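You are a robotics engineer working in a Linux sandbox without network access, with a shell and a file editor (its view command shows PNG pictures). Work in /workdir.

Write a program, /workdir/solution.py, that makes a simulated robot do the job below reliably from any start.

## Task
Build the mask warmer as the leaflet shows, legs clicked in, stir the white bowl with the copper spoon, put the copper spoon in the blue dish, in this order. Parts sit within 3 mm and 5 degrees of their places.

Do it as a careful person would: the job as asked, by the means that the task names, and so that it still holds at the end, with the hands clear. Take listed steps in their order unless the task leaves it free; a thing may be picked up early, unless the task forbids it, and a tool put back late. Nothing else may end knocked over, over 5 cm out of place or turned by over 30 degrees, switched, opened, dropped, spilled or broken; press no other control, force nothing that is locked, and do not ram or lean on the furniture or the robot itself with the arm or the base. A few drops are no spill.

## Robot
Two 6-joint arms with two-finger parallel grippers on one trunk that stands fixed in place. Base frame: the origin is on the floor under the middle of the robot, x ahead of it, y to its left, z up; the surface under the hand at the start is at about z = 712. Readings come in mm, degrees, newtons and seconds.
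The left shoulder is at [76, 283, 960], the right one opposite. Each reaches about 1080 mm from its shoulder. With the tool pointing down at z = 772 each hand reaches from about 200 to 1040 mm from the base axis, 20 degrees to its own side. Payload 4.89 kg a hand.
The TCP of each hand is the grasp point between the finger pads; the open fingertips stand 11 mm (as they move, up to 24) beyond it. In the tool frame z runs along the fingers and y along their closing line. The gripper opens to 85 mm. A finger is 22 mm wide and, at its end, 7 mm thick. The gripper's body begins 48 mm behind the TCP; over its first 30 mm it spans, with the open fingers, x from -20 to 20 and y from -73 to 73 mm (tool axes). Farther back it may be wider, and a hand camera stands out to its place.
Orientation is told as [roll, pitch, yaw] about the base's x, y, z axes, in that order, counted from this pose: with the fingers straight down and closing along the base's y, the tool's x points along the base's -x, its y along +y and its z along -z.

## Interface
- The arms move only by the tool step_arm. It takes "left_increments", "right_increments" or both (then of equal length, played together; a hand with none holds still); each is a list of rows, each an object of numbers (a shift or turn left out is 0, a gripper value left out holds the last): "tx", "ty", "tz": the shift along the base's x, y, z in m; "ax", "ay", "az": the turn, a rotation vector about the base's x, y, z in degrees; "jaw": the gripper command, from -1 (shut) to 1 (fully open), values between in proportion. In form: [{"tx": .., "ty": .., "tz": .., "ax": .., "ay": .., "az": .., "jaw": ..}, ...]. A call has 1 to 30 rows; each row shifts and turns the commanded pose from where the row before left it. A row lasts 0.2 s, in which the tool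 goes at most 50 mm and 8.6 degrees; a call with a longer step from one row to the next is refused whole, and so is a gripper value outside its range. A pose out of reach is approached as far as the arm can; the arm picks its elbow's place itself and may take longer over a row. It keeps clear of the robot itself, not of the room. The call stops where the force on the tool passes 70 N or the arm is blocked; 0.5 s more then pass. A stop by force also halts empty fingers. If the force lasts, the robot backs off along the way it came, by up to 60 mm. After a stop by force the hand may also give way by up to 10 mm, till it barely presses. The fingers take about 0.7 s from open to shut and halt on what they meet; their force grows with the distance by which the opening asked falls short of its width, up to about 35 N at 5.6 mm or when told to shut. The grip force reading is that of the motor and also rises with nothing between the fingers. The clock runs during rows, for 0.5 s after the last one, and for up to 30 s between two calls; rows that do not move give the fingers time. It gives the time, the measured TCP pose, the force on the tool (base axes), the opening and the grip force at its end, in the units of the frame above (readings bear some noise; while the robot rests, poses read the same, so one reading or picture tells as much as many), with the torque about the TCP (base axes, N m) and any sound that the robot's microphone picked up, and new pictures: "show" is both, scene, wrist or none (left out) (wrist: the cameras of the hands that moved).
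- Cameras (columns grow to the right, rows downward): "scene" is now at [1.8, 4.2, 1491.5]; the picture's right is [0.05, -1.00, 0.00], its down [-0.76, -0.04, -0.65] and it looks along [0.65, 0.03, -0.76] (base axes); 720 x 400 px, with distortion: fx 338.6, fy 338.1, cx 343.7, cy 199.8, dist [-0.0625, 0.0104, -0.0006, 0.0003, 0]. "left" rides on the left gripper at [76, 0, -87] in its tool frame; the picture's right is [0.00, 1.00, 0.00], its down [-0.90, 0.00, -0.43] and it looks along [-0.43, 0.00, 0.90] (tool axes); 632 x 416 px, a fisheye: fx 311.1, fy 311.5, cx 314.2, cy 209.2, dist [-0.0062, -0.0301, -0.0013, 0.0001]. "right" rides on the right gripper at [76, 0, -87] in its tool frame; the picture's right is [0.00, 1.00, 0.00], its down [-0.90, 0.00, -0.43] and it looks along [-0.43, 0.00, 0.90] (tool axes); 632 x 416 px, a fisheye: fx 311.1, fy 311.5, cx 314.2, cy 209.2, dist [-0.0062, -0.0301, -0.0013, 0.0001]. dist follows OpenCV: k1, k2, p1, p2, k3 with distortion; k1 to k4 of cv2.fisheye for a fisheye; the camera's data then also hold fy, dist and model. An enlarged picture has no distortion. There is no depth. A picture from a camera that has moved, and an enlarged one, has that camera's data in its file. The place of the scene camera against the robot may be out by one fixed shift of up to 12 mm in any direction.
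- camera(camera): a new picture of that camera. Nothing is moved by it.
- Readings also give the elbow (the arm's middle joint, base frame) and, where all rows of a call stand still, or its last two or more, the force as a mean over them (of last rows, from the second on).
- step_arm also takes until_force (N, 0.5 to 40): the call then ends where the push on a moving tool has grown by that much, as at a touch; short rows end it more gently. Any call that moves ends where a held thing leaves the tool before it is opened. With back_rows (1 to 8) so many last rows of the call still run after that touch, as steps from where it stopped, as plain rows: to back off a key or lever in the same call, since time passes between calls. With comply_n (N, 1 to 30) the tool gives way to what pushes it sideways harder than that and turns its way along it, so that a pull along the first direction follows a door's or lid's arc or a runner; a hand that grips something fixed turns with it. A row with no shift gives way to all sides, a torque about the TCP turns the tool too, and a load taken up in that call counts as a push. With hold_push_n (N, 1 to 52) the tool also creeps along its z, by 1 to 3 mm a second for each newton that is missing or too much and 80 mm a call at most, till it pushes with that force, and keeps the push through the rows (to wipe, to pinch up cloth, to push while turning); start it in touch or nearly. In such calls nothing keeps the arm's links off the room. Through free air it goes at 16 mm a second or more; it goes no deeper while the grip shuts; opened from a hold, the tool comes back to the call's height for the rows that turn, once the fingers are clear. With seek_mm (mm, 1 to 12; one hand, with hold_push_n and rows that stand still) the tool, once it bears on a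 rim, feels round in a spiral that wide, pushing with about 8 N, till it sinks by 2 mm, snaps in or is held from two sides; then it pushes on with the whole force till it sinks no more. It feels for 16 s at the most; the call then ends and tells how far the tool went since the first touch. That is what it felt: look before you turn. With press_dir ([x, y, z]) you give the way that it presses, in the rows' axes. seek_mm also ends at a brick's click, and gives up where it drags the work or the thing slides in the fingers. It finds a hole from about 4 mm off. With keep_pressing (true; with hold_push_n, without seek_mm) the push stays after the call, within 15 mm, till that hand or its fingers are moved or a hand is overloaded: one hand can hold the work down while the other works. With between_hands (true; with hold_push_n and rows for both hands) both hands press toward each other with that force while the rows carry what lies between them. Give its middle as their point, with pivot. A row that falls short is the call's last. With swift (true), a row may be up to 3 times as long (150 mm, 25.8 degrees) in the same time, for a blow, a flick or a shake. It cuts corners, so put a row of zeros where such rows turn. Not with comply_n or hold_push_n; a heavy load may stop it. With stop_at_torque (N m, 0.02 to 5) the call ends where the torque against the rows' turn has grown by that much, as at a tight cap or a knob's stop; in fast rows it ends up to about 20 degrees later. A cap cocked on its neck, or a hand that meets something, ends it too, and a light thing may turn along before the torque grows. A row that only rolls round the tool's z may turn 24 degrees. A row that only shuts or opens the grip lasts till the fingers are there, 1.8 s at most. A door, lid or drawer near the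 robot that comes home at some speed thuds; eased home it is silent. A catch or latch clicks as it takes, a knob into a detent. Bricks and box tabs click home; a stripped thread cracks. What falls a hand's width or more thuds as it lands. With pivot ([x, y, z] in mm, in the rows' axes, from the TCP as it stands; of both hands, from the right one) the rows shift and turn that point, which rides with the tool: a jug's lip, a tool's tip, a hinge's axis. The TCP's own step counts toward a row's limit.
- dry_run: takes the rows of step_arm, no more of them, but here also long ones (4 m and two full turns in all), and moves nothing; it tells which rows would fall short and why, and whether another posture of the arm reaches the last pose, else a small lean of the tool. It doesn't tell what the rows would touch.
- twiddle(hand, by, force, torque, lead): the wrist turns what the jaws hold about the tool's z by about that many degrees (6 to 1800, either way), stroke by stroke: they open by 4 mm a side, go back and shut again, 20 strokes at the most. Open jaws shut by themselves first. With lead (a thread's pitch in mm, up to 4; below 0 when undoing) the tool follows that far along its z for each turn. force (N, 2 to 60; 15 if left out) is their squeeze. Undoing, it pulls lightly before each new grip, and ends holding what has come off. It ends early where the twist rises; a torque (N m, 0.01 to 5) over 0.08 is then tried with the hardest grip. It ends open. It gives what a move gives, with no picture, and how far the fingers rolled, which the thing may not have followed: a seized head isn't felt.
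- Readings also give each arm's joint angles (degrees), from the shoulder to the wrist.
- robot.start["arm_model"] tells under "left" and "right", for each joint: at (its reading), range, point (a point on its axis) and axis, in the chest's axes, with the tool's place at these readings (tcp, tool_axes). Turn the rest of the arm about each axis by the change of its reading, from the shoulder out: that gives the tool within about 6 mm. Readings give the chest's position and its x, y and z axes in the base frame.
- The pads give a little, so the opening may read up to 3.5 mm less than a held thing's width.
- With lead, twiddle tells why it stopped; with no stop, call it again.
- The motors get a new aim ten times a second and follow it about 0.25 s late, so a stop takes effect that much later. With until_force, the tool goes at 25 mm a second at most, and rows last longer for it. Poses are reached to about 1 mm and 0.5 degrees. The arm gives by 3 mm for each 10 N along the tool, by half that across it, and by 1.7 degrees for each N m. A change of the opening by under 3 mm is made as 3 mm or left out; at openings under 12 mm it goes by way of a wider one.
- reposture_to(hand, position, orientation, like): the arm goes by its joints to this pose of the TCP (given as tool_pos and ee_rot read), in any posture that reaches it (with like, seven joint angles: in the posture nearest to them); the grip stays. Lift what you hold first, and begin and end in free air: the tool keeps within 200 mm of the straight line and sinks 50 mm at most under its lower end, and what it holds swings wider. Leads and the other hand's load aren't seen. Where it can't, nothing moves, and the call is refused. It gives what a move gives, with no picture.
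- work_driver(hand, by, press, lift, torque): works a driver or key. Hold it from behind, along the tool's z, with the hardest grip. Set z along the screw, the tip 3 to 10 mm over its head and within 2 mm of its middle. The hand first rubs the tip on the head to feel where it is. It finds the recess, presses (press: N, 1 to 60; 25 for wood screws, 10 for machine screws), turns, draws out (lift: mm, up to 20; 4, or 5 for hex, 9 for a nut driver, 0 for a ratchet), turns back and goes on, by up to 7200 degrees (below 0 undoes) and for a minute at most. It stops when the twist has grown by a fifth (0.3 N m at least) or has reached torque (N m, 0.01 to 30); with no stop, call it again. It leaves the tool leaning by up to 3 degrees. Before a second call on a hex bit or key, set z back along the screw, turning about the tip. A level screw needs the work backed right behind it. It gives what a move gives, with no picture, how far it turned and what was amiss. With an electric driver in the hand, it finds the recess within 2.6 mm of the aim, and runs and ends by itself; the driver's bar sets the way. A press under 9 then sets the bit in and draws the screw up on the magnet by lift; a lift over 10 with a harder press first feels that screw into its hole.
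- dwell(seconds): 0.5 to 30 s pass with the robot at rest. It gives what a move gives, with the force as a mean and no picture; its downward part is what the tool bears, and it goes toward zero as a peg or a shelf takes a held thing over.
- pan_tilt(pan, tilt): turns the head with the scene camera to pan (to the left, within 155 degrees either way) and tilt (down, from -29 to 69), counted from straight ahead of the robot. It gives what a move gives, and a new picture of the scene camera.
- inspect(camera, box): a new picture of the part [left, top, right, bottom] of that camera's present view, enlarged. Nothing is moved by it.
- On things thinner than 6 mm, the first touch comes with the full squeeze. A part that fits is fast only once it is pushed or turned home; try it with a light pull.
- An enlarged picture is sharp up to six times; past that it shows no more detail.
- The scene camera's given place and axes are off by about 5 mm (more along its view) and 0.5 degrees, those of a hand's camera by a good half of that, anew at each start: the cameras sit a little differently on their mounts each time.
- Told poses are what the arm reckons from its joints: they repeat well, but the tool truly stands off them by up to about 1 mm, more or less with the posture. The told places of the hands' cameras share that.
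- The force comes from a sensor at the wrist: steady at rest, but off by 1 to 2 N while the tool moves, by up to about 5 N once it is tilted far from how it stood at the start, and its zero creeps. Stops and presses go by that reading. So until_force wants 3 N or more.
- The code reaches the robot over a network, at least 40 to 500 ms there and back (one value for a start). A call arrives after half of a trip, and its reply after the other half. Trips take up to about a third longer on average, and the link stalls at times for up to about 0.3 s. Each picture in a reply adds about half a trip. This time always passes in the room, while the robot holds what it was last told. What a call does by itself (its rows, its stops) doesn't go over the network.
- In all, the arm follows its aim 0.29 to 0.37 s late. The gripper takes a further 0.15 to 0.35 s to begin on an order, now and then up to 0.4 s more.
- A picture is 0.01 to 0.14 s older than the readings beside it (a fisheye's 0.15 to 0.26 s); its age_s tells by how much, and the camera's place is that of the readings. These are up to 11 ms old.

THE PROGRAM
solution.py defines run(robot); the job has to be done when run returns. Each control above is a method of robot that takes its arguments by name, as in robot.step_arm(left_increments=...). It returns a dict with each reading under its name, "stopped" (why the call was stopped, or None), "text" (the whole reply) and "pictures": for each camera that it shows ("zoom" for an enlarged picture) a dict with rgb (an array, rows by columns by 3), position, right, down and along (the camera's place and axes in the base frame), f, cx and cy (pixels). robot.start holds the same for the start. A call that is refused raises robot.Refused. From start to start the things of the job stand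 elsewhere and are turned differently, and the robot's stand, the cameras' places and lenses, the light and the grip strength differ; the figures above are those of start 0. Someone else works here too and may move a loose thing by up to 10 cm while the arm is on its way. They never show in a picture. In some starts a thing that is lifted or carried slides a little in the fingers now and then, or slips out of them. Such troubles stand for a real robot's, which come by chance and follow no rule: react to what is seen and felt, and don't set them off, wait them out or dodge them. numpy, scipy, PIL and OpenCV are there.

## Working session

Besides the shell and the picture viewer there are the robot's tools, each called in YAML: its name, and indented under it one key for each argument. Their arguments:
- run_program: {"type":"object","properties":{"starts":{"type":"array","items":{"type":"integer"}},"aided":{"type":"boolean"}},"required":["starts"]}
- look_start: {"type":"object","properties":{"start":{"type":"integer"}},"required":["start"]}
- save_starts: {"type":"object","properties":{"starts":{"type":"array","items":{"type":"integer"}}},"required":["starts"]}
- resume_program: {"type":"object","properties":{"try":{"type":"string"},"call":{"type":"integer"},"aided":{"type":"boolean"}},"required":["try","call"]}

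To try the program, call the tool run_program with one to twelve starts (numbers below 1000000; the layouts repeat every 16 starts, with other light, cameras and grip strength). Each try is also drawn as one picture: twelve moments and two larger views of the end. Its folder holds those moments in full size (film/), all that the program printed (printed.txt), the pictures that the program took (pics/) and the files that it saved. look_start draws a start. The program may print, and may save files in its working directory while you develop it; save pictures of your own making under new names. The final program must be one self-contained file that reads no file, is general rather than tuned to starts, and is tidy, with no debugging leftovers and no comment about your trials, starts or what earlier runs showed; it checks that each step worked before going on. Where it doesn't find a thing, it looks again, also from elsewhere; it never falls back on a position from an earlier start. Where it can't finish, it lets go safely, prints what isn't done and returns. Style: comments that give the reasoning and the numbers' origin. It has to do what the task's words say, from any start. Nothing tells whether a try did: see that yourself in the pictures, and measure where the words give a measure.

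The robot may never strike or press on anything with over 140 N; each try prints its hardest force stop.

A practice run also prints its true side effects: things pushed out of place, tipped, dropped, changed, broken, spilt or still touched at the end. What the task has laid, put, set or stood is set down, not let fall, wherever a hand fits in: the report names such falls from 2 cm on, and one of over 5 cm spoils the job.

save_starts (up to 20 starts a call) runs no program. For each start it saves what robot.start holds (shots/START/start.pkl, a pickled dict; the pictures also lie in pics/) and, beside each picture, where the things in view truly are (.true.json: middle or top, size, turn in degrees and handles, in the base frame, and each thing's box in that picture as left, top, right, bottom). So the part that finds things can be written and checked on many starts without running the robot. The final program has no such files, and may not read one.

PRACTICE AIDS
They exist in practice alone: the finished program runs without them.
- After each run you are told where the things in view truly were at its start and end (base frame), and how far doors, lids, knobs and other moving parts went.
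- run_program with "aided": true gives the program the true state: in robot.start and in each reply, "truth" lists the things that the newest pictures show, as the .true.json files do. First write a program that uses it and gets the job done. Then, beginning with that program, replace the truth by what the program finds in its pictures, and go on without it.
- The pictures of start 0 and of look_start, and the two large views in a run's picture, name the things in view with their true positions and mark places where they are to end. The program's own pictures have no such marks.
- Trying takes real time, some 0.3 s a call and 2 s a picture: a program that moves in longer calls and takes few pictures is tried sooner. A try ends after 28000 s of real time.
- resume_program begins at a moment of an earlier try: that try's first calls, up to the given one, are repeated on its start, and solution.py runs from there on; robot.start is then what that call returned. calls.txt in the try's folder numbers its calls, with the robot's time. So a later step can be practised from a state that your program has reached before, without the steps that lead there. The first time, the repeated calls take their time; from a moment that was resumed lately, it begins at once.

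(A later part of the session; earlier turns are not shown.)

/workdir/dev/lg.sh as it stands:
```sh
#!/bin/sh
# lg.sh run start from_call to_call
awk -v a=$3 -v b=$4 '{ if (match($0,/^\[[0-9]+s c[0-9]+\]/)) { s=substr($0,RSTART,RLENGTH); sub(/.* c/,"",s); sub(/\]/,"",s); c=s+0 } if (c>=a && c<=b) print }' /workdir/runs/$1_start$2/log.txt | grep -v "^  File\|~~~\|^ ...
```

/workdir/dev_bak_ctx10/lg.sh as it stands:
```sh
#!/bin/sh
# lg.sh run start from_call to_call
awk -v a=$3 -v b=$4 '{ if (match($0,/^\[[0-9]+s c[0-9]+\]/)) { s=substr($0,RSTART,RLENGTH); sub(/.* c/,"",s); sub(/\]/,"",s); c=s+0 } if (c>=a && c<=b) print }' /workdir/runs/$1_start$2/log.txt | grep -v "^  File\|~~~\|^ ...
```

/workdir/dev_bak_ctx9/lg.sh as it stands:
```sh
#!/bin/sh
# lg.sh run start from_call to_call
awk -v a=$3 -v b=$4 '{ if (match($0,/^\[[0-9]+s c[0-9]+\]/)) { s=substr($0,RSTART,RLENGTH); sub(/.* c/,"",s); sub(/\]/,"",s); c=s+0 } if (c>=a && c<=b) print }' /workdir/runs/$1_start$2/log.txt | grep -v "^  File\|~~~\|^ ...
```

run_program:
  starts: [117,114,113,122,123,124,125,126,127,128,129,130]

```text
start 117: the program ran to its end; ended at 725 s after 306 calls; force stops 0; side effects: none; picture: runs/057_start117/film.png
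truly, at the start (base frame, mm): red candle cup middle [396.0, -48.0, 727.0], turned 104.0 degrees; beeswax candle middle [502.0, 161.0, 732.0], turned 141.0 degrees; warming plate middle [808.0, 85.0, 721.0], turned -137.0 degrees; white bowl middle [537.0, -183.0, 744.0], turned 62.0 degrees; brass leg middle [781.0, 356.0, 765.0], turned -25.0 degrees; brass leg middle [760.0, 311.0, 765.0], turned -25.0 degrees; brass leg middle [739.0, 265.0, 765.0], turned -25.0 degrees; brass leg middle [718.0, 220.0, 765.0], turned -25.0 degrees; copper spoon middle [557.0, 87.0, 720.0], turned 44.0 degrees; blue dish top [386.0, -249.0, 715.0], turned -41.0 degrees; leaflet middle [857.0, -153.0, 845.0], turned -136.0 degrees; leg block middle [749.0, 288.0, 722.0], turned -115.0 degrees; warmer base middle [626.0, -4.0, 722.0], turned -135.0 degrees
truly, at the end (base frame, mm): red candle cup middle [627.0, -4.0, 734.0], turned 120.0 degrees; beeswax candle middle [626.0, -4.0, 743.0], turned 127.0 degrees; warming plate middle [627.0, -5.0, 807.0], turned -135.0 degrees; white bowl middle [627.0, -5.0, 835.0], turned 76.0 degrees; brass leg middle [553.0, -4.0, 766.0], turned -59.0 degrees; brass leg middle [626.0, 69.0, 766.0], turned -45.0 degrees; brass leg middle [626.0, -78.0, 766.0], turned -59.0 degrees; brass leg middle [700.0, -4.0, 766.0], turned -46.0 degrees; copper spoon middle [383.0, -246.0, 724.0], turned 139.0 degrees; blue dish top [386.0, -249.0, 715.0], turned -41.0 degrees; second window handle middle [661.0, -652.0, 1077.0], turned to 0.0 degrees (shut 0.0, open 90.0); second window sash middle [522.0, -898.0, 1390.0], turned to 0.0 degrees (shut 0.0, open 80.0); pink gift box left front ear middle [266.0, -536.0, 713.0], turned to -0.0 degrees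 (shut 90.0, open 0.0)
truly, parts that move: second window sash turns from 0 (shut) to 80 (open) degrees: 0 at the start, 0 to 0 on the way, 0 at the end; pink gift box inner wall turns from 90 (shut) to 0 (open) degrees: 0 at the start, 0 to 0 on the way, 0 at the end; second window handle turns from 0 (shut) to 90 (open) degrees: 0 at the start, 0 to 0 on the way, 0 at the end; pink gift box left front ear turns from 90 (shut) to 0 (open) degrees: -0 at the start, -0 to -0 on the way, -0 at the end; pink gift box wall top turns from 90 (shut) to 0 (open) degrees: -0 at the start, -0 to -0 on the way, -0 at the end
cpu 106 [] | The job is done.

start 114: the program ran to its end; ended at 811 s after 312 calls; force stops 0; side effects: none; picture: runs/057_start114/film.png
truly, at the start (base frame, mm): red candle cup middle [446.0, -98.0, 727.0], turned 139.0 degrees; beeswax candle middle [384.0, -167.0, 732.0], turned -36.0 degrees; warming plate middle [898.0, 80.0, 721.0], turned 164.0 degrees; white bowl middle [536.0, -250.0, 744.0], turned -60.0 degrees; brass leg middle [775.0, 164.0, 765.0], turned -61.0 degrees; brass leg middle [731.0, 140.0, 765.0], turned -61.0 degrees; brass leg middle [687.0, 116.0, 765.0], turned -61.0 degrees; brass leg middle [644.0, 92.0, 765.0], turned -61.0 degrees; copper spoon middle [533.0, 0.0, 720.0], turned 87.0 degrees; blue dish top [372.0, -306.0, 715.0], turned -40.0 degrees; leaflet middle [766.0, -386.0, 845.0], turned -142.0 degrees; leg block middle [709.0, 128.0, 722.0], turned -151.0 degrees; warmer base middle [662.0, -110.0, 722.0], turned -135.0 degrees
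truly, at the end (base frame, mm): red candle cup middle [661.0, -110.0, 734.0], turned 153.0 degrees; beeswax candle middle [662.0, -110.0, 743.0], turned -21.0 degrees; warming plate middle [661.0, -110.0, 807.0], turned 135.0 degrees; white bowl middle [660.0, -111.0, 835.0], turned -46.0 degrees; brass leg middle [588.0, -110.0, 766.0], turned -76.0 degrees; brass leg middle [662.0, -37.0, 766.0], turned -76.0 degrees; brass leg middle [661.0, -184.0, 766.0], turned -77.0 degrees; copper spoon middle [373.0, -305.0, 724.0], turned -39.0 degrees; blue dish top [372.0, -306.0, 715.0], turned -40.0 degrees; second window handle middle [696.0, -758.0, 1077.0], turned to 0.0 degrees (shut 0.0, open 90.0); pink gift box left front ear middle [301.0, -642.0, 713.0], turned to -0.0 degrees (shut 90.0, open 0.0)
truly, parts that move: pink gift box left front ear turns from 90 (shut) to 0 (open) degrees: -0 at the start, -0 to -0 on the way, -0 at the end; pink gift box inner wall turns from 90 (shut) to 0 (open) degrees: 0 at the start, 0 to 0 on the way, 0 at the end; second window handle turns from 0 (shut) to 90 (open) degrees: 0 at the start, 0 to 0 on the way, 0 at the end; pink gift box right front ear turns from 90 (shut) to 0 (open) degrees: -0 at the start, -0 to -0 on the way, -0 at the end; pink gift box wall top turns from 90 (shut) to 0 (open) degrees: -0 at the start, -0 to -0 on the way, -0 at the end
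cpu 103 [] | The job is done.

start 113: the program ran to its end; ended at 630 s after 269 calls; force stops 0; side effects: none; picture: runs/057_start113/film.png
truly, at the start (base frame, mm): red candle cup middle [525.0, 36.0, 727.0], turned 102.0 degrees; beeswax candle middle [658.0, 188.0, 732.0], turned -63.0 degrees; warming plate middle [999.0, 140.0, 721.0], turned 133.0 degrees; white bowl middle [614.0, -35.0, 744.0], turned -48.0 degrees; brass leg middle [920.0, 400.0, 765.0], turned -47.0 degrees; brass leg middle [883.0, 366.0, 765.0], turned -47.0 degrees; brass leg middle [847.0, 332.0, 765.0], turned -47.0 degrees; brass leg middle [810.0, 298.0, 765.0], turned -47.0 degrees; copper spoon middle [737.0, 166.0, 720.0], turned 45.0 degrees; blue dish top [555.0, -187.0, 715.0], turned -41.0 degrees; blue dish middle [555.0, -187.0, 719.0], turned -41.0 degrees; honey tin middle [418.0, -241.0, 722.0], turned -135.0 degrees; wrapped shea bar middle [482.0, -298.0, 722.0], turned -127.0 degrees; flat oil bottle middle [548.0, -354.0, 721.0], turned -55.0 degrees; warmer base middle [803.0, 31.0, 722.0], turned -135.0 degrees
truly, at the end (base frame, mm): red candle cup middle [803.0, 32.0, 734.0], turned 117.0 degrees; beeswax candle middle [803.0, 32.0, 743.0], turned -63.0 degrees; warming plate middle [803.0, 32.0, 807.0], turned 135.0 degrees; white bowl middle [804.0, 32.0, 835.0], turned -48.0 degrees; brass leg middle [730.0, 31.0, 766.0], turned -74.0 degrees; brass leg middle [803.0, 105.0, 766.0], turned -74.0 degrees; brass leg middle [803.0, -42.0, 766.0], turned -77.0 degrees; brass leg middle [877.0, 32.0, 766.0], turned -64.0 degrees; copper spoon middle [554.0, -190.0, 724.0], turned -43.0 degrees; blue dish top [555.0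, -187.0, 715.0], turned -41.0 degrees; pink gift box left back ear middle [306.0, -636.0, 713.0], turned to 0.0 degrees (shut 90.0, open 0.0); pink gift box left side middle [374.0, -569.0, 713.0], turned to 0.0 degrees (shut 90.0, open 0.0)
truly, parts that move: pink gift box left back ear turns from 90 (shut) to 0 (open) degrees: 0 at the start, 0 to 0 on the way, 0 at the end; pink gift box left side turns from 90 (shut) to 0 (open) degrees: 0 at the start, 0 to 0 on the way, 0 at the end; pink gift box inner wall turns from 90 (shut) to 0 (open) degrees: 0 at the start, 0 to 0 on the way, 0 at the end; pink gift box wall top turns from 90 (shut) to 0 (open) degrees: -0 at the start, -0 to -0 on the way, -0 at the end
cpu 69 [] | The job is done.

start 122: the program ran to its end; ended at 673 s after 296 calls; force stops 0; side effects: none; picture: runs/057_start122/film.png
truly, at the start (base frame, mm): red candle cup middle [508.0, -147.0, 727.0], turned -2.0 degrees; beeswax candle middle [447.0, -202.0, 732.0], turned 143.0 degrees; warming plate middle [829.0, 2.0, 721.0], turned 165.0 degrees; white bowl middle [581.0, -288.0, 744.0], turned 46.0 degrees; brass leg middle [795.0, 226.0, 765.0], turned -31.0 degrees; brass leg middle [770.0, 183.0, 765.0], turned -31.0 degrees; brass leg middle [744.0, 140.0, 765.0], turned -31.0 degrees; brass leg middle [718.0, 98.0, 765.0], turned -31.0 degrees; copper spoon middle [589.0, -28.0, 720.0], turned 41.0 degrees; blue dish top [435.0, -330.0, 715.0], turned -41.0 degrees; blue dish middle [435.0, -330.0, 719.0], turned -41.0 degrees; wrapped shea bar middle [376.0, -474.0, 722.0], turned -127.0 degrees; flat oil bottle middle [442.0, -530.0, 721.0], turned -55.0 degrees; honey tin middle [312.0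, -418.0, 722.0], turned -135.0 degrees; leaflet middle [831.0, -346.0, 845.0], turned -128.0 degrees; warmer base middle [697.0, -145.0, 722.0], turned -135.0 degrees
truly, at the end (base frame, mm): red candle cup middle [697.0, -146.0, 734.0], turned 13.0 degrees; beeswax candle middle [697.0, -146.0, 743.0], turned 158.0 degrees; warming plate middle [696.0, -144.0, 807.0], turned 135.0 degrees; white bowl middle [697.0, -145.0, 835.0], turned 63.0 degrees; brass leg middle [623.0, -145.0, 766.0], turned -56.0 degrees; brass leg middle [697.0, -72.0, 766.0], turned -60.0 degrees; brass leg middle [697.0, -219.0, 766.0], turned -45.0 degrees; copper spoon middle [437.0, -331.0, 724.0], turned -42.0 degrees; blue dish top [435.0, -330.0, 715.0], turned -41.0 degrees; pink gift box left front ear middle [337.0, -677.0, 713.0], turned to -0.0 degrees (shut 90.0, open 0.0); pink gift box wall top middle [277.0, -581.0, 713.0], turned to -0.0 degrees (shut 90.0, open 0.0); pink gift box inner wall middle [296.0, -561.0, 713.0], turned to 0.0 degrees (shut 90.0, open 0.0); pink gift box front wall middle [257.0, -600.0, 713.0], turned to -0.0 degrees (shut 90.0, open 0.0); second window handle middle [732.0, -793.0, 1077.0], turned to 0.0 degrees (shut 0.0, open 90.0)
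truly, parts that move: pink gift box left front ear turns from 90 (shut) to 0 (open) degrees: -0 at the start, -0 to -0 on the way, -0 at the end; pink gift box wall top turns from 90 (shut) to 0 (open) degrees: -0 at the start, -0 to -0 on the way, -0 at the end; pink gift box inner wall turns from 90 (shut) to 0 (open) degrees: 0 at the start, 0 to 0 on the way, 0 at the end; pink gift box front wall turns from 90 (shut) to 0 (open) degrees: -0 at the start, -0 to -0 on the way, -0 at the end; second window handle turns from 0 (shut) to 90 (open) degrees: 0 at the start, 0 to 0 on the way, 0 at the end
cpu 75 ['[346s c164] the leg has slid down in the fingers'] | The job is done.

start 123: the program ran to its end; ended at 607 s after 268 calls; force stops 0; side effects: none; picture: runs/057_start123/film.png
truly, at the start (base frame, mm): red candle cup middle [701.0, 137.0, 727.0], turned 115.0 degrees; beeswax candle middle [605.0, -158.0, 732.0], turned 97.0 degrees; warming plate middle [1019.0, 161.0, 721.0], turned -64.0 degrees; white bowl middle [717.0, -220.0, 744.0], turned -47.0 degrees; brass leg middle [881.0, 272.0, 765.0], turned -52.0 degrees; brass leg middle [841.0, 242.0, 765.0], turned -52.0 degrees; brass leg middle [802.0, 211.0, 765.0], turned -52.0 degrees; brass leg middle [762.0, 181.0, 765.0], turned -52.0 degrees; copper spoon middle [572.0, -8.0, 720.0], turned -143.0 degrees; blue dish top [488.0, -209.0, 715.0], turned -43.0 degrees; blue dish middle [488.0, -209.0, 719.0], turned -43.0 degrees; honey tin middle [383.0, -276.0, 722.0], turned -135.0 degrees; wrapped shea bar middle [446.0, -333.0, 722.0], turned -127.0 degrees; leg block middle [821.0, 226.0, 722.0], turned -142.0 degrees; flat oil bottle middle [512.0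, -389.0, 721.0], turned -55.0 degrees
truly, at the end (base frame, mm): red candle cup middle [768.0, -5.0, 734.0], turned 100.0 degrees; beeswax candle middle [769.0, -5.0, 743.0], turned 112.0 degrees; warming plate middle [768.0, -3.0, 807.0], turned -135.0 degrees; white bowl middle [768.0, -4.0, 835.0], turned -62.0 degrees; brass leg middle [694.0, -4.0, 766.0], turned -78.0 degrees; brass leg middle [768.0, 69.0, 766.0], turned -62.0 degrees; brass leg middle [768.0, -78.0, 766.0], turned -78.0 degrees; brass leg middle [841.0, -4.0, 766.0], turned -63.0 degrees; copper spoon middle [489.0, -208.0, 724.0], turned 137.0 degrees; blue dish top [488.0, -209.0, 715.0], turned -43.0 degrees; pink gift box left side middle [338.0, -605.0, 713.0], turned to 0.0 degrees (shut 90.0, open 0.0); pink gift box left back ear middle [271.0, -672.0, 713.0], turned to 0.0 degrees (shut 90.0, open 0.0)
truly, parts that move: pink gift box left side turns from 90 (shut) to 0 (open) degrees: 0 at the start, 0 to 0 on the way, 0 at the end; pink gift box left back ear turns from 90 (shut) to 0 (open) degrees: 0 at the start, 0 to 0 on the way, 0 at the end; pink gift box inner wall turns from 90 (shut) to 0 (open) degrees: 0 at the start, 0 to 0 on the way, 0 at the end; pink gift box right front ear turns from 90 (shut) to 0 (open) degrees: -0 at the start, -0 to -0 on the way, -0 at the end; pink gift box wall top turns from 90 (shut) to 0 (open) degrees: -0 at the start, -0 to -0 on the way, -0 at the end
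cpu 69 [] | The job is done.

start 124: the program ran to its end; ended at 628 s after 268 calls; force stops 0; side effects: none; picture: runs/057_start124/film.png
truly, at the start (base frame, mm): red candle cup middle [538.0, 78.0, 727.0], turned 156.0 degrees; beeswax candle middle [586.0, -28.0, 732.0], turned -114.0 degrees; warming plate middle [965.0, 187.0, 721.0], turned -45.0 degrees; white bowl middle [685.0, -110.0, 744.0], turned 173.0 degrees; brass leg middle [912.0, 399.0, 765.0], turned -27.0 degrees; brass leg middle [889.0, 355.0, 765.0], turned -27.0 degrees; brass leg middle [866.0, 310.0, 765.0], turned -27.0 degrees; brass leg middle [843.0, 266.0, 765.0], turned -27.0 degrees; copper spoon middle [668.0, 204.0, 720.0], turned -110.0 degrees; blue dish top [486.0, -115.0, 715.0], turned -47.0 degrees; blue dish middle [486.0, -115.0, 719.0], turned -47.0 degrees; wrapped shea bar middle [446.0, -262.0, 722.0], turned -127.0 degrees; honey tin middle [383.0, -206.0, 722.0], turned -135.0 degrees; flat oil bottle middle [512.0, -318.0, 721.0], turned -55.0 degrees; warmer base middle [768.0, 67.0, 722.0], turned -135.0 degrees; leg block middle [878.0, 333.0, 722.0], turned -117.0 degrees
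truly, at the end (base frame, mm): red candle cup middle [767.0, 67.0, 734.0], turned 157.0 degrees; beeswax candle middle [768.0, 67.0, 743.0], turned -98.0 degrees; warming plate middle [769.0, 67.0, 807.0], turned -135.0 degrees; white bowl middle [768.0, 67.0, 835.0], turned -171.0 degrees; brass leg middle [694.0, 67.0, 766.0], turned -43.0 degrees; brass leg middle [767.0, 140.0, 766.0], turned -43.0 degrees; brass leg middle [768.0, -7.0, 766.0], turned -43.0 degrees; brass leg middle [841.0, 67.0, 766.0], turned -43.0 degrees; copper spoon middle [486.0, -114.0, 724.0], turned 133.0 degrees; blue dish top [486.0, -115.0, 715.0], turned -47.0 degrees; pink gift box left back ear middle [271.0, -601.0, 713.0], turned to 0.0 degrees (shut 90.0, open 0.0); pink gift box left side middle [338.0, -534.0, 713.0], turned to 0.0 degrees (shut 90.0, open 0.0)
truly, parts that move: pink gift box left back ear turns from 90 (shut) to 0 (open) degrees: 0 at the start, 0 to 0 on the way, 0 at the end; pink gift box left side turns from 90 (shut) to 0 (open) degrees: 0 at the start, 0 to 0 on the way, 0 at the end; pink gift box inner wall turns from 90 (shut) to 0 (open) degrees: 0 at the start, 0 to 0 on the way, 0 at the end; pink gift box wall top turns from 90 (shut) to 0 (open) degrees: -0 at the start, -0 to -0 on the way, -0 at the end
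cpu 82 [] | The job is done.

start 125: the program ran to its end; ended at 728 s after 308 calls; force stops 0; side effects: none; picture: runs/057_start125/film.png
truly, at the start (base frame, mm): red candle cup middle [586.0, -27.0, 727.0], turned -84.0 degrees; beeswax candle middle [579.0, -226.0, 732.0], turned -135.0 degrees; warming plate middle [957.0, 68.0, 721.0], turned -103.0 degrees; white bowl middle [702.0, -264.0, 744.0], turned -30.0 degrees; brass leg middle [871.0, 288.0, 765.0], turned -25.0 degrees; brass leg middle [850.0, 243.0, 765.0], turned -25.0 degrees; brass leg middle [828.0, 197.0, 765.0], turned -25.0 degrees; brass leg middle [807.0, 152.0, 765.0], turned -25.0 degrees; copper spoon middle [684.0, 79.0, 720.0], turned 176.0 degrees; blue dish top [495.0, -288.0, 715.0], turned -52.0 degrees; blue dish middle [495.0, -288.0, 719.0], turned -52.0 degrees; honey tin middle [383.0, -347.0, 722.0], turned -135.0 degrees; wrapped shea bar middle [446.0, -404.0, 722.0], turned -127.0 degrees; flat oil bottle middle [512.0, -460.0, 721.0], turned -55.0 degrees; warmer base middle [768.0, -75.0, 722.0], turned -135.0 degrees; pink gift box inner wall middle [366.0, -491.0, 713.0], turned to 0.0 degrees (shut 90.0, open 0.0)
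truly, at the end (base frame, mm): red candle cup middle [767.0, -75.0, 734.0], turned -85.0 degrees; beeswax candle middle [768.0, -76.0, 743.0], turned -120.0 degrees; warming plate middle [768.0, -75.0, 807.0], turned -135.0 degrees; white bowl middle [768.0, -74.0, 835.0], turned -46.0 degrees; brass leg middle [694.0, -74.0, 766.0], turned -59.0 degrees; brass leg middle [768.0, -1.0, 766.0], turned -30.0 degrees; brass leg middle [767.0, -148.0, 766.0], turned -46.0 degrees; brass leg middle [841.0, -75.0, 766.0], turned -45.0 degrees; copper spoon middle [496.0, -289.0, 724.0], turned -50.0 degrees; blue dish top [495.0, -288.0, 715.0], turned -52.0 degrees; pink gift box left side middle [338.0, -675.0, 713.0], turned to 0.0 degrees (shut 90.0, open 0.0); pink gift box middle [260.0, -597.0, 713.0], turned 135.0 degrees; pink gift box left front ear middle [407.0, -606.0, 713.0], turned to -0.0 degrees (shut 90.0, open 0.0); pink gift box front wall middle [328.0, -529.0, 713.0], turned to -0.0 degrees (shut 90.0, open 0.0)
truly, parts that move: pink gift box inner wall turns from 90 (shut) to 0 (open) degrees: 0 at the start, 0 to 0 on the way, 0 at the end; pink gift box left side turns from 90 (shut) to 0 (open) degrees: 0 at the start, 0 to 0 on the way, 0 at the end; pink gift box left front ear turns from 90 (shut) to 0 (open) degrees: -0 at the start, -0 to -0 on the way, -0 at the end; pink gift box front wall turns from 90 (shut) to 0 (open) degrees: -0 at the start, -0 to -0 on the way, -0 at the end; pink gift box right front ear turns from 90 (shut) to 0 (open) degrees: -0 at the start, -0 to -0 on the way, -0 at the end; pink gift box wall top turns from 90 (shut) to 0 (open) degrees: -0 at the start, -0 to -0 on the way, -0 at the end
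cpu 98 [] | The job is done.

start 126: the program ran to its end; ended at 792 s after 329 calls; force stops 0; side effects: none; picture: runs/057_start126/film.png
truly, at the start (base frame, mm): red candle cup middle [606.0, 62.0, 727.0], turned 113.0 degrees; beeswax candle middle [457.0, -58.0, 732.0], turned 109.0 degrees; warming plate middle [994.0, 86.0, 721.0], turned 139.0 degrees; white bowl middle [657.0, -145.0, 744.0], turned -30.0 degrees; brass leg middle [894.0, 324.0, 765.0], turned -22.0 degrees; brass leg middle [875.0, 278.0, 765.0], turned -22.0 degrees; brass leg middle [857.0, 231.0, 765.0], turned -22.0 degrees; brass leg middle [838.0, 185.0, 765.0], turned -22.0 degrees; copper spoon middle [704.0, 61.0, 720.0], turned 46.0 degrees; blue dish top [553.0, -244.0, 715.0], turned -41.0 degrees; blue dish middle [553.0, -244.0, 719.0], turned -41.0 degrees; honey tin middle [418.0, -312.0, 722.0], turned -135.0 degrees; wrapped shea bar middle [482.0, -368.0, 722.0], turned -127.0 degrees; flat oil bottle middle [547.0, -424.0, 721.0], turned -55.0 degrees; warmer base middle [803.0, -40.0, 722.0], turned -135.0 degrees; leaflet middle [898.0, -267.0, 845.0], turned -138.0 degrees
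truly, at the end (base frame, mm): red candle cup middle [802.0, -40.0, 734.0], turned 112.0 degrees; beeswax candle middle [802.0, -39.0, 743.0], turned 139.0 degrees; warming plate middle [802.0, -40.0, 807.0], turned 135.0 degrees; white bowl middle [802.0, -41.0, 835.0], turned -31.0 degrees; brass leg middle [728.0, -39.0, 766.0], turned -56.0 degrees; brass leg middle [802.0, 34.0, 766.0], turned -30.0 degrees; brass leg middle [802.0, -113.0, 766.0], turned -45.0 degrees; brass leg middle [876.0, -39.0, 766.0], turned -30.0 degrees; copper spoon middle [550.0, -245.0, 724.0], turned -42.0 degrees; blue dish top [553.0, -244.0, 715.0], turned -41.0 degrees; pink gift box left side middle [374.0, -640.0, 713.0], turned to 0.0 degrees (shut 90.0, open 0.0); pink gift box middle [295.0, -562.0, 713.0], turned 135.0 degrees; pink gift box left back ear middle [306.0, -707.0, 713.0], turned to 0.0 degrees (shut 90.0, open 0.0); pink gift box back wall middle [228.0, -629.0, 713.0], turned to -0.0 degrees (shut 90.0, open 0.0)
truly, parts that move: pink gift box left side turns from 90 (shut) to 0 (open) degrees: 0 at the start, 0 to 0 on the way, 0 at the end; pink gift box left back ear turns from 90 (shut) to 0 (open) degrees: 0 at the start, 0 to 0 on the way, 0 at the end; pink gift box back wall turns from 90 (shut) to 0 (open) degrees: -0 at the start, -0 to -0 on the way, -0 at the end; pink gift box right front ear turns from 90 (shut) to 0 (open) degrees: -0 at the start, -0 to -0 on the way, -0 at the end; pink gift box inner wall turns from 90 (shut) to 0 (open) degrees: 0 at the start, 0 to 0 on the way, 0 at the end; pink gift box wall top turns from 90 (shut) to 0 (open) degrees: -0 at the start, -0 to -0 on the way, -0 at the end
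cpu 130 ['[583s c265] the spoon is not between the fingers'] | The job is done.

start 127: the program ran to its end; ended at 1013 s after 354 calls; force stops 0; side effects: none; picture: runs/057_start127/film.png
truly, at the start (base frame, mm): red candle cup middle [489.0, 11.0, 727.0], turned -105.0 degrees; beeswax candle middle [463.0, -78.0, 732.0], turned 138.0 degrees; warming plate middle [902.0, 134.0, 721.0], turned -153.0 degrees; white bowl middle [596.0, -160.0, 744.0], turned -44.0 degrees; brass leg middle [839.0, 287.0, 765.0], turned -38.0 degrees; brass leg middle [808.0, 248.0, 765.0], turned -38.0 degrees; brass leg middle [778.0, 208.0, 765.0], turned -38.0 degrees; brass leg middle [747.0, 169.0, 765.0], turned -38.0 degrees; copper spoon middle [597.0, 102.0, 720.0], turned -132.0 degrees; blue dish top [421.0, -207.0, 715.0], turned -54.0 degrees; leaflet middle [877.0, -260.0, 845.0], turned -128.0 degrees; warmer base middle [697.0, -4.0, 722.0], turned -135.0 degrees; blue dish middle [421.0, -207.0, 719.0], turned -54.0 degrees; flat oil bottle middle [441.0, -389.0, 721.0], turned -55.0 degrees; wrapped shea bar middle [375.0, -333.0, 722.0], turned -127.0 degrees; honey tin middle [312.0, -276.0, 722.0], turned -135.0 degrees
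truly, at the end (base frame, mm): red candle cup middle [697.0, -4.0, 734.0], turned -105.0 degrees; beeswax candle middle [697.0, -4.0, 743.0], turned 150.0 degrees; warming plate middle [760.0, 66.0, 773.0], turned -135.0 degrees; white bowl middle [596.0, -160.0, 744.0], turned -44.0 degrees; brass leg middle [624.0, -4.0, 766.0], turned -77.0 degrees; brass leg middle [697.0, 69.0, 766.0], turned -44.0 degrees; brass leg middle [697.0, -78.0, 766.0], turned -56.0 degrees; brass leg middle [771.0, -4.0, 766.0], turned -43.0 degrees; copper spoon middle [597.0, 102.0, 720.0], turned -132.0 degrees; blue dish top [421.0, -207.0, 715.0], turned -54.0 degrees; second window handle middle [732.0, -652.0, 1077.0], turned to 0.0 degrees (shut 0.0, open 90.0); pink gift box left side middle [268.0, -605.0, 713.0], turned to 0.0 degrees (shut 90.0, open 0.0); pink gift box left front ear middle [336.0, -536.0, 713.0], turned to -0.0 degrees (shut 90.0, open 0.0)
truly, parts that move: second window handle turns from 0 (shut) to 90 (open) degrees: 0 at the start, 0 to 0 on the way, 0 at the end; pink gift box left side turns from 90 (shut) to 0 (open) degrees: 0 at the start, 0 to 0 on the way, 0 at the end; pink gift box left front ear turns from 90 (shut) to 0 (open) degrees: -0 at the start, -0 to -0 on the way, -0 at the end; pink gift box inner wall turns from 90 (shut) to 0 (open) degrees: 0 at the start, 0 to 0 on the way, 0 at the end
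cpu 137 ['[449s c181] stopped in row 16 (left hand): the held thing left the tool; th', '[535s c209] the plate was not found', '[630s c237] the plate was not found', '[717s c264] the plate was not found', '[817s c294] the plate was not found', '[905s c322] the plate was not found', '[1002s c352] the plate was not found'] | Not done: lay the plate on the legs; set the bowl in the ring; stir the bowl; lay the spoon in the d

start 128: the program ran to its end; ended at 622 s after 269 calls; force stops 0; side effects: none; picture: runs/057_start128/film.png
truly, at the start (base frame, mm): red candle cup middle [580.0, -33.0, 727.0], turned 127.0 degrees; beeswax candle middle [462.0, -5.0, 732.0], turned 83.0 degrees; warming plate middle [963.0, 150.0, 721.0], turned 45.0 degrees; white bowl middle [645.0, -150.0, 744.0], turned -42.0 degrees; brass leg middle [901.0, 318.0, 765.0], turned -69.0 degrees; brass leg middle [854.0, 300.0, 765.0], turned -69.0 degrees; brass leg middle [808.0, 282.0, 765.0], turned -69.0 degrees; brass leg middle [761.0, 263.0, 765.0], turned -69.0 degrees; copper spoon middle [648.0, 102.0, 720.0], turned 61.0 degrees; blue dish top [536.0, -241.0, 715.0], turned -39.0 degrees; blue dish middle [536.0, -241.0, 719.0], turned -39.0 degrees; honey tin middle [383.0, -276.0, 722.0], turned -135.0 degrees; wrapped shea bar middle [446.0, -333.0, 722.0], turned -127.0 degrees; flat oil bottle middle [512.0, -389.0, 721.0], turned -55.0 degrees; warmer base middle [768.0, -4.0, 722.0], turned -135.0 degrees; leg block middle [831.0, 291.0, 722.0], turned -159.0 degrees
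truly, at the end (base frame, mm): red candle cup middle [766.0, -5.0, 734.0], turned 141.0 degrees; beeswax candle middle [767.0, -5.0, 743.0], turned 98.0 degrees; warming plate middle [767.0, -3.0, 807.0], turned -45.0 degrees; white bowl middle [766.0, -2.0, 835.0], turned -27.0 degrees; brass leg middle [694.0, -4.0, 766.0], turned -106.0 degrees; brass leg middle [767.0, 69.0, 766.0], turned -92.0 degrees; brass leg middle [767.0, -78.0, 766.0], turned -106.0 degrees; brass leg middle [841.0, -4.0, 766.0], turned -73.0 degrees; copper spoon middle [534.0, -241.0, 724.0], turned -39.0 degrees; blue dish top [536.0, -241.0, 715.0], turned -39.0 degrees; pink gift box left side middle [338.0, -605.0, 713.0], turned to 0.0 degrees (shut 90.0, open 0.0); pink gift box left back ear middle [271.0, -672.0, 713.0], turned to 0.0 degrees (shut 90.0, open 0.0)
truly, parts that move: pink gift box left side turns from 90 (shut) to 0 (open) degrees: 0 at the start, 0 to 0 on the way, 0 at the end; pink gift box left back ear turns from 90 (shut) to 0 (open) degrees: 0 at the start, 0 to 0 on the way, 0 at the end; pink gift box inner wall turns from 90 (shut) to 0 (open) degrees: 0 at the start, 0 to 0 on the way, 0 at the end; pink gift box wall top turns from 90 (shut) to 0 (open) degrees: -0 at the start, -0 to -0 on the way, -0 at the end
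cpu 68 [] | The job is done.

start 129: the program ran to its end; ended at 686 s after 270 calls; force stops 0; side effects: none; picture: runs/057_start129/film.png
truly, at the start (base frame, mm): red candle cup middle [525.0, 36.0, 727.0], turned 102.0 degrees; beeswax candle middle [658.0, 188.0, 732.0], turned -63.0 degrees; warming plate middle [999.0, 140.0, 721.0], turned 133.0 degrees; white bowl middle [614.0, -35.0, 744.0], turned -48.0 degrees; brass leg middle [920.0, 400.0, 765.0], turned -47.0 degrees; brass leg middle [883.0, 366.0, 765.0], turned -47.0 degrees; brass leg middle [847.0, 331.0, 765.0], turned -47.0 degrees; brass leg middle [810.0, 297.0, 765.0], turned -47.0 degrees; copper spoon middle [737.0, 166.0, 720.0], turned 45.0 degrees; blue dish top [555.0, -188.0, 715.0], turned -41.0 degrees; blue dish middle [555.0, -188.0, 719.0], turned -41.0 degrees; honey tin middle [418.0, -241.0, 722.0], turned -135.0 degrees; leg block middle [865.0, 348.0, 722.0], turned -137.0 degrees; wrapped shea bar middle [482.0, -298.0, 722.0], turned -127.0 degrees; flat oil bottle middle [547.0, -354.0, 721.0], turned -55.0 degrees
truly, at the end (base frame, mm): red candle cup middle [802.0, 31.0, 734.0], turned 116.0 degrees; beeswax candle middle [802.0, 32.0, 743.0], turned -66.0 degrees; warming plate middle [803.0, 33.0, 807.0], turned 135.0 degrees; white bowl middle [804.0, 35.0, 835.0], turned -48.0 degrees; brass leg middle [729.0, 32.0, 766.0], turned -75.0 degrees; brass leg middle [803.0, 105.0, 766.0], turned -60.0 degrees; brass leg middle [803.0, -42.0, 766.0], turned -77.0 degrees; brass leg middle [876.0, 31.0, 766.0], turned -60.0 degrees; copper spoon middle [550.0, -192.0, 724.0], turned -44.0 degrees; blue dish top [555.0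, -188.0, 715.0], turned -41.0 degrees; pink gift box left back ear middle [306.0, -636.0, 713.0], turned to 0.0 degrees (shut 90.0, open 0.0); pink gift box left side middle [374.0, -569.0, 713.0], turned to 0.0 degrees (shut 90.0, open 0.0)
truly, parts that move: pink gift box left back ear turns from 90 (shut) to 0 (open) degrees: 0 at the start, 0 to 0 on the way, 0 at the end; pink gift box left side turns from 90 (shut) to 0 (open) degrees: 0 at the start, 0 to 0 on the way, 0 at the end; pink gift box inner wall turns from 90 (shut) to 0 (open) degrees: 0 at the start, 0 to 0 on the way, 0 at the end; pink gift box right front ear turns from 90 (shut) to 0 (open) degrees: -0 at the start, -0 to -0 on the way, -0 at the end; pink gift box wall top turns from 90 (shut) to 0 (open) degrees: -0 at the start, -0 to -0 on the way, -0 at the end
cpu 80 [] | The job is done.

start 130: the program ran to its end; ended at 728 s after 305 calls; force stops 0; side effects: none; picture: runs/057_start130/film.png
truly, at the start (base frame, mm): red candle cup middle [446.0, -98.0, 727.0], turned 139.0 degrees; beeswax candle middle [384.0, -167.0, 732.0], turned -36.0 degrees; warming plate middle [898.0, 80.0, 721.0], turned 164.0 degrees; white bowl middle [536.0, -250.0, 744.0], turned -60.0 degrees; brass leg middle [775.0, 164.0, 765.0], turned -61.0 degrees; brass leg middle [731.0, 140.0, 765.0], turned -61.0 degrees; brass leg middle [687.0, 116.0, 765.0], turned -61.0 degrees; brass leg middle [644.0, 92.0, 765.0], turned -61.0 degrees; copper spoon middle [533.0, 0.0, 720.0], turned 87.0 degrees; blue dish top [372.0, -306.0, 715.0], turned -40.0 degrees; leg block middle [709.0, 128.0, 722.0], turned -151.0 degrees; blue dish middle [372.0, -306.0, 719.0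], turned -40.0 degrees; leaflet middle [766.0, -386.0, 845.0], turned -142.0 degrees; wrapped shea bar middle [340.0, -439.0, 722.0], turned -127.0 degrees; honey tin middle [276.0, -383.0, 722.0], turned -135.0 degrees; flat oil bottle middle [406.0, -495.0, 721.0], turned -55.0 degrees
truly, at the end (base frame, mm): red candle cup middle [661.0, -110.0, 734.0], turned 153.0 degrees; beeswax candle middle [661.0, -110.0, 743.0], turned -21.0 degrees; warming plate middle [662.0, -110.0, 807.0], turned 136.0 degrees; white bowl middle [661.0, -110.0, 835.0], turned -46.0 degrees; brass leg middle [588.0, -110.0, 766.0], turned -76.0 degrees; brass leg middle [661.0, -37.0, 766.0], turned -76.0 degrees; brass leg middle [662.0, -184.0, 766.0], turned -76.0 degrees; copper spoon middle [375.0, -307.0, 724.0], turned -41.0 degrees; blue dish top [372.0, -306.0, 715.0], turned -40.0 degrees; second window handle middle [696.0, -758.0, 1077.0], turned to 0.0 degrees (shut 0.0, open 90.0); pink gift box left front ear middle [301.0, -642.0, 713.0], turned to -0.0 degrees (shut 90.0, open 0.0)
truly, parts that move: second window handle turns from 0 (shut) to 90 (open) degrees: 0 at the start, 0 to 0 on the way, 0 at the end; pink gift box left front ear turns from 90 (shut) to 0 (open) degrees: -0 at the start, -0 to -0 on the way, -0 at the end; pink gift box inner wall turns from 90 (shut) to 0 (open) degrees: 0 at the start, 0 to 0 on the way, 0 at the end; pink gift box right front ear turns from 90 (shut) to 0 (open) degrees: -0 at the start, -0 to -0 on the way, -0 at the end; pink gift box wall top turns from 90 (shut) to 0 (open) degrees: -0 at the start, -0 to -0 on the way, -0 at the end
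cpu 110 [] | The job is done.
```

```bash
cd /workdir/dev; ./lg.sh 057 127 170 210 200; echo; ./lg.sh 057 129 176 270 200 | grep -v "creep\|spoon"; ls /workdir/runs/057_start127/film
```

```text
[421s c170] #49 spot plate ok (901.5,134.5,712.1 y26.9 t0.0) d=[-0.4 0.4 0. ] r=[0. 0. 0.7] ag=0.96/508 col=1.00
[421s c170] pick ('plate', '(901.5,134.5,712.1 y26.9 t0.0)', ([-13., 759., -27.]), [[0.0, 0.0, -1.0], [-51.46, -21.32, 29.08]], 'camx', np.float64(-0.4))
[430s c173] #50 confirm plate ok (903.0,133.6,712.1 y26.4 t0.0) d=[ 1.4 -0.8 0. ] r=[ 0. 0. -0.5] ag=0.91/372 col=1.00
[435s c175] creep (False, ([ 0.1, -0.5, 0.4]), [-0.1, 0.4, 0.3], '')
[437s c176] creep (True, ([-0.1, -0.4, 3.8]), [-0.6, 0.5, 1.6], '')
[437s c177] #51 confirm plate ok (902.8,133.6,712.1 y26.7 t0.0) d=[-0.2 -0. 0. ] r=[0. 0. 0.3] ag=0.94/316 col=1.00
[440s c178] [866.2, 91.5, 741.3] w 5.5 g 19.1 F [-1.5, 1.0, 1.4] []
[443s c180] #52 check_load plate ok (904.2,131.9,739.8 y25.4 t1.1) d=[ 1. -1.3 -1.9] r=[-1.1 0.5 -1.2] ag=0.87/294 col=1.00
 in hand plate [ 1. -1.3 -1.9] [ 1.2 -0.3 1.2] w 5.5 slide 0.8
[443s c180] bring [-28. 678. 7.]
[449s c181] [684.0, -49.6, 859.8] w 0.0 g 16.2 F [0.1, 0.9, 0.7] ['stopped in row 16 (left hand): the held thing left the tool; the commanded pose is now the measured one']
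[449s c181] TROUBLE stopped in row 16 (left hand): the held thing left the tool; the commanded pose is now the measured one
Trouble (lay the plate on the legs): stopped in row 16 (left hand): the held thing left the tool; the commanded pose is now the measured one
[450s c182] [683.9, -49.6, 859.8] w 0.0 g 16.3 F [0.2, 0.9, 0.3] []
 ranked plate 1 [(0.18, '(675.7,10.2,807.1 y52.3 t0.0)'), (0.12, '(728.5,-42.6,807.1 y52.0 t0.0)'), (0.07, '(646.7,-20.2,807.1 y42.0 t0.0)')]
 ranked plate 1 [(0.27, '(801.4,-82.0,712.1 y52.1 t0.0)'), (0.21, '(669.2,7.8,807.1 y40.5 t0.0)'), (0.2, '(822.3,-147.5,807.1 y51.8 t0.0)')]
 ranked plate 1 [(0.29, '(890.8,-192.2,712.1 y47.0 t0.0)'), (0.25, '(684.9,-22.9,807.1 y46.6 t0.0)'), (0.24, '(848.1,-183.9,807.1 y51.8 t0.0)')]
 ranked plate 1 [(0.36, '(757.5,44.1,712.1 y42.3 t0.0)'), (0.3, '(617.4,-114.3,807.1 y37.8 t0.0)'), (0.25, '(757.6,44.7,712.9 y42.4 t3.4)')]
[489s c195] #53 borne_out plate NO (758.4,44.7,712.1 y41.8 t0.0) d=[0.9 0.6 0. ] r=[ 0. 0. -0.5] ag=0.12/260 col=1.00
 ranked plate 1 []
 ranked plate 1 [(0.41, '(748.9,-379.2,712.1 y52.7 t0.0)'), (0.4, '(773.0,-348.5,712.1 y52.0 t0.0)'), (0.32, '(750.2,-379.8,709.7 y54.0 t2.3)')]
[518s c205] #54 borne_out plate NO (749.7,-379.7,712.1 y51.8 t0.0) d=[ 0.8 -0.4 0. ] r=[ 0. 0. -0.9] ag=0.21/508 col=1.00
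[518s c205] #55 borne_out plate NO (774.0,-348.7,712.1 y51.9 t0.0) d=[ 1. -0.2 0. ] r=[ 0. 0. -0.1] ag=0.21/508 col=1.00
[518s c205] #56 borne_out plate NO (749.8,-379.6,711.2 y52.9 t2.3) d=[-0.4 0.2 1.5] r=[ 0.5 1.1 -1. ] ag=0.23/508 col=1.00
 ranked plate 1 []
 ranked plate 1 [(0.41, '(777.6,-358.4,712.1 y51.5 t0.0)'), (0.3, '(917.5,-329.0,807.1 y52.3 t0.0)'), (0.3, '(777.5,-358.3,712.3 y51.8 t0.5)')]
[535s c209] #57 borne_out plate NO (776.9,-358.1,712.1 y51.2 t0.0) d=[-0.7 0.3 0. ] r=[ 0. 0. -0.3] ag=0.06/508 col=1.00
 ranked plate 1 []
[535s c209] TROUBLE the plate was not found
Trouble (lay the plate on the legs): the plate was not found
 ranked plate 1 [(0.15, '(676.4,7.7,807.1 y40.8 t0.0)'), (0.11, '(729.0,-42.3,807.1 y52.0 t0.0)'), (0.07, '(647.7,39.3,807.1 y50.0 t0.0)')]
 ranked plate 1 [(0.28, '(887.6,-199.7,712.1 y52.1 t0.0)'), (0.23, '(670.8,6.9,807.1 y35.4 t0.0)'), (0.2, '(589.1,-128.6,807.1 y46.2 t0.0)')]
 ranked plate 1 [(0.32, '(891.3,-192.3,712.1 y47.0 t0.0)'), (0.25, '(683.9,-24.2,807.1 y45.1 t0.0)'), (0.24, '(847.4,-183.9,807.1 y51.9 t0.0)')]

[417s c179] #50 confirm plate ok (999.5,139.9,712.3 y43.4 t0.0) d=[-1.3 -0. 0. ] r=[0. 0. 0.7] ag=0.68/347 col=1.00
[420s c180] [959.3, 102.5, 743.7] w 4.9 g 37.1 F [-1.4, -0.3, 0.1] []
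[423s c182] #51 check_load plate ok (1000.7,138.3,743.4 y41.4 t0.9) d=[ 0.4 -2. 1.1] r=[ 0.2 -0.4 -1.9] ag=0.79/304 col=1.00
 in hand plate [ 0.4 -2. 1.1] [ 0.3 -0.2 1.9] w 4.9 slide 1.5
[423s c182] bring [-20. 635. -17.]
[431s c184] #52 confirm base ok (801.4,32.7,712.3 y44.8 t0.0) d=[-2. 1. 0.] r=[ 0. 0. -0.1] ag=0.94/116 col=0.82
[431s c185] #53 check_load plate ok (803.6,32.3,826.1 y44.7 t0.2) d=[-0.2 0.1 0.1] r=[ 0.2 0.3 -0.1] ag=0.80/305 col=1.00
 in hand plate [-0.2 0.1 0.1] [0. 0.4 0.1] w 4.9 slide 0.3
[437s c186] line_up [-0.4 -0.4 17.1]
[439s c188] #54 check_load plate ok (802.1,32.1,807.2 y44.6 t0.4) d=[-0.1 0.4 0.1] r=[-0.3 -0.2 -0. ] ag=0.79/305 col=1.00
 in hand plate [-0.1 0.4 0.1] [ 0.1 -0.3 -0. ] w 4.9 slide 0.5
[443s c189] [763.2, -6.6, 829.8] w 4.9 g 36.8 F [1.9, -3.0, 4.5] []
[455s c195] #55 check_seated plate ok (802.4,32.4,799.1 y44.3 t1.7) d=[ 1.1 -0.2 0.8] r=[-1.5 -0.8 -0.5] ag=0.73/502 col=1.00
[463s c198] #56 spot bowl ok (615.7,-35.4,712.3 y-1.8 t0.0) d=[-0.3 0.6 0. ] r=[ 0. 0. -1.8] ag=0.94/184 col=0.80
[463s c198] pick ('bowl', '(615.7,-35.4,712.3 y0.0 t0.0)', ([-19., 569., 4.]), [[-0.06, -0.22, -0.97], [15.25, 56.91, 64.56]], 'camx', np.float64(-1.0))
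[471s c201] #57 confirm bowl ok (613.9,-35.9,712.3 y-0.0 t0.0) d=[-1.8 -0.6 0. ] r=[ 0. 0. -0.] ag=0.87/152 col=0.35
[476s c204] #58 confirm bowl ok (614.0,-36.0,712.3 y-0.0 t0.0) d=[ 0. -0. 0.] r=[ 0. 0. -0.] ag=0.87/134 col=0.37
[478s c205] [629.1, 20.2, 777.6] w 6.5 g 37.7 F [-0.9, -3.0, 1.9] []
[481s c207] #59 check_load bowl ok (614.9,-33.0,739.7 y0.2 t2.7) d=[ 1.1 3.3 -1.4] r=[ 1.4 -0.5 0.1] ag=0.88/123 col=0.43
 in hand bowl [ 1.1 3.3 -1.4] [-1.5 -0.1 -0. ] w 5.9 slide 2.1
[481s c207] bring [-10. 723. -6.]
[489s c209] #60 confirm plate ok (802.6,32.6,798.3 y45.5 t0.0) d=[0.2 0.1 0. ] r=[0. 0. 0.7] ag=0.70/197 col=1.00
[489s c210] #61 check_load bowl ok (804.1,33.9,826.6 y-0.3 t1.5) d=[ 1.3 1.6 -5.4] r=[ 1.6 -0.9 -0.1] ag=0.89/123 col=0.49
 in hand bowl [ 1.3 1.6 -5.4] [-1.8 -0.4 0.3] w 5.7 slide 3.8
[495s c211] line_up [-0.4 0.2 19.1]
[507s c217] #62 check_seated bowl ok (804.0,35.3,803.9 y0.5 t0.3) d=[1.4 2.7 0.6] r=[ 0.3 -0.1 -0. ] ag=0.96/180 col=0.82
[507s c217] #63 confirm plate ok (803.2,33.0,798.3 y44.6 t0.0) d=[0.6 0.4 0. ] r=[ 0. 0. -1.] ag=0.69/175 col=1.00
[518s c220] #64 spot dish ok (555.3,-187.9,712.3 y138.8 t0.0) d=[ 0.2 -1.5 0. ] r=[ 0. 0. -0.3] ag=0.87/182 col=1.00
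[545s c231] [698.0, 125.1, 738.8] w 11.6 g 38.6 F [-0.5, 1.5, 1.6] []
[555s c235] #69 confirm bowl ok (804.2,35.3,803.3 y0.8 t0.0) d=[0.2 0. 0. ] r=[0. 0. 0.3] ag=0.87/183 col=0.97
 specks before 0.268 [2.4 1. ]
[640s c252] #71 confirm bowl ok (804.5,35.3,803.3 y-0.4 t0.0) d=[0.3 0. 0. ] r=[ 0. 0. -1.] ag=0.84/184 col=0.98
 specks after 0.0 w 11.6 [2.6 0.8]
[640s c254] bring [-41. 525. -1.]
[648s c256] #72 confirm dish ok (554.7,-188.9,712.3 y138.5 t0.0) d=[-0.7 -1.1 0. ] r=[ 0. 0. -0.3] ag=0.77/93 col=0.94
[653s c259] line_up [-0.1 0.3 16.5]
[674s c268] #75 check_seated bowl ok (804.3,35.1,803.8 y0.5 t0.3) d=[-0.3 -0.2 0.5] r=[ 0.2 -0.3 -0. ] ag=0.95/181 col=0.83
[674s c268] #76 confirm plate ok (804.2,32.3,798.3 y44.7 t0.0) d=[ 1. -0.7 0. ] r=[0. 0. 0.1] ag=0.72/184 col=1.00
The job is done.
00_0s.png
01_52s.png
02_84s.png
03_127s.png
04_183s.png
05_229s.png
06_320s.png
07_399s.png
08_566s.png
09_791s.png
10_878s.png
11_1013s.png
```

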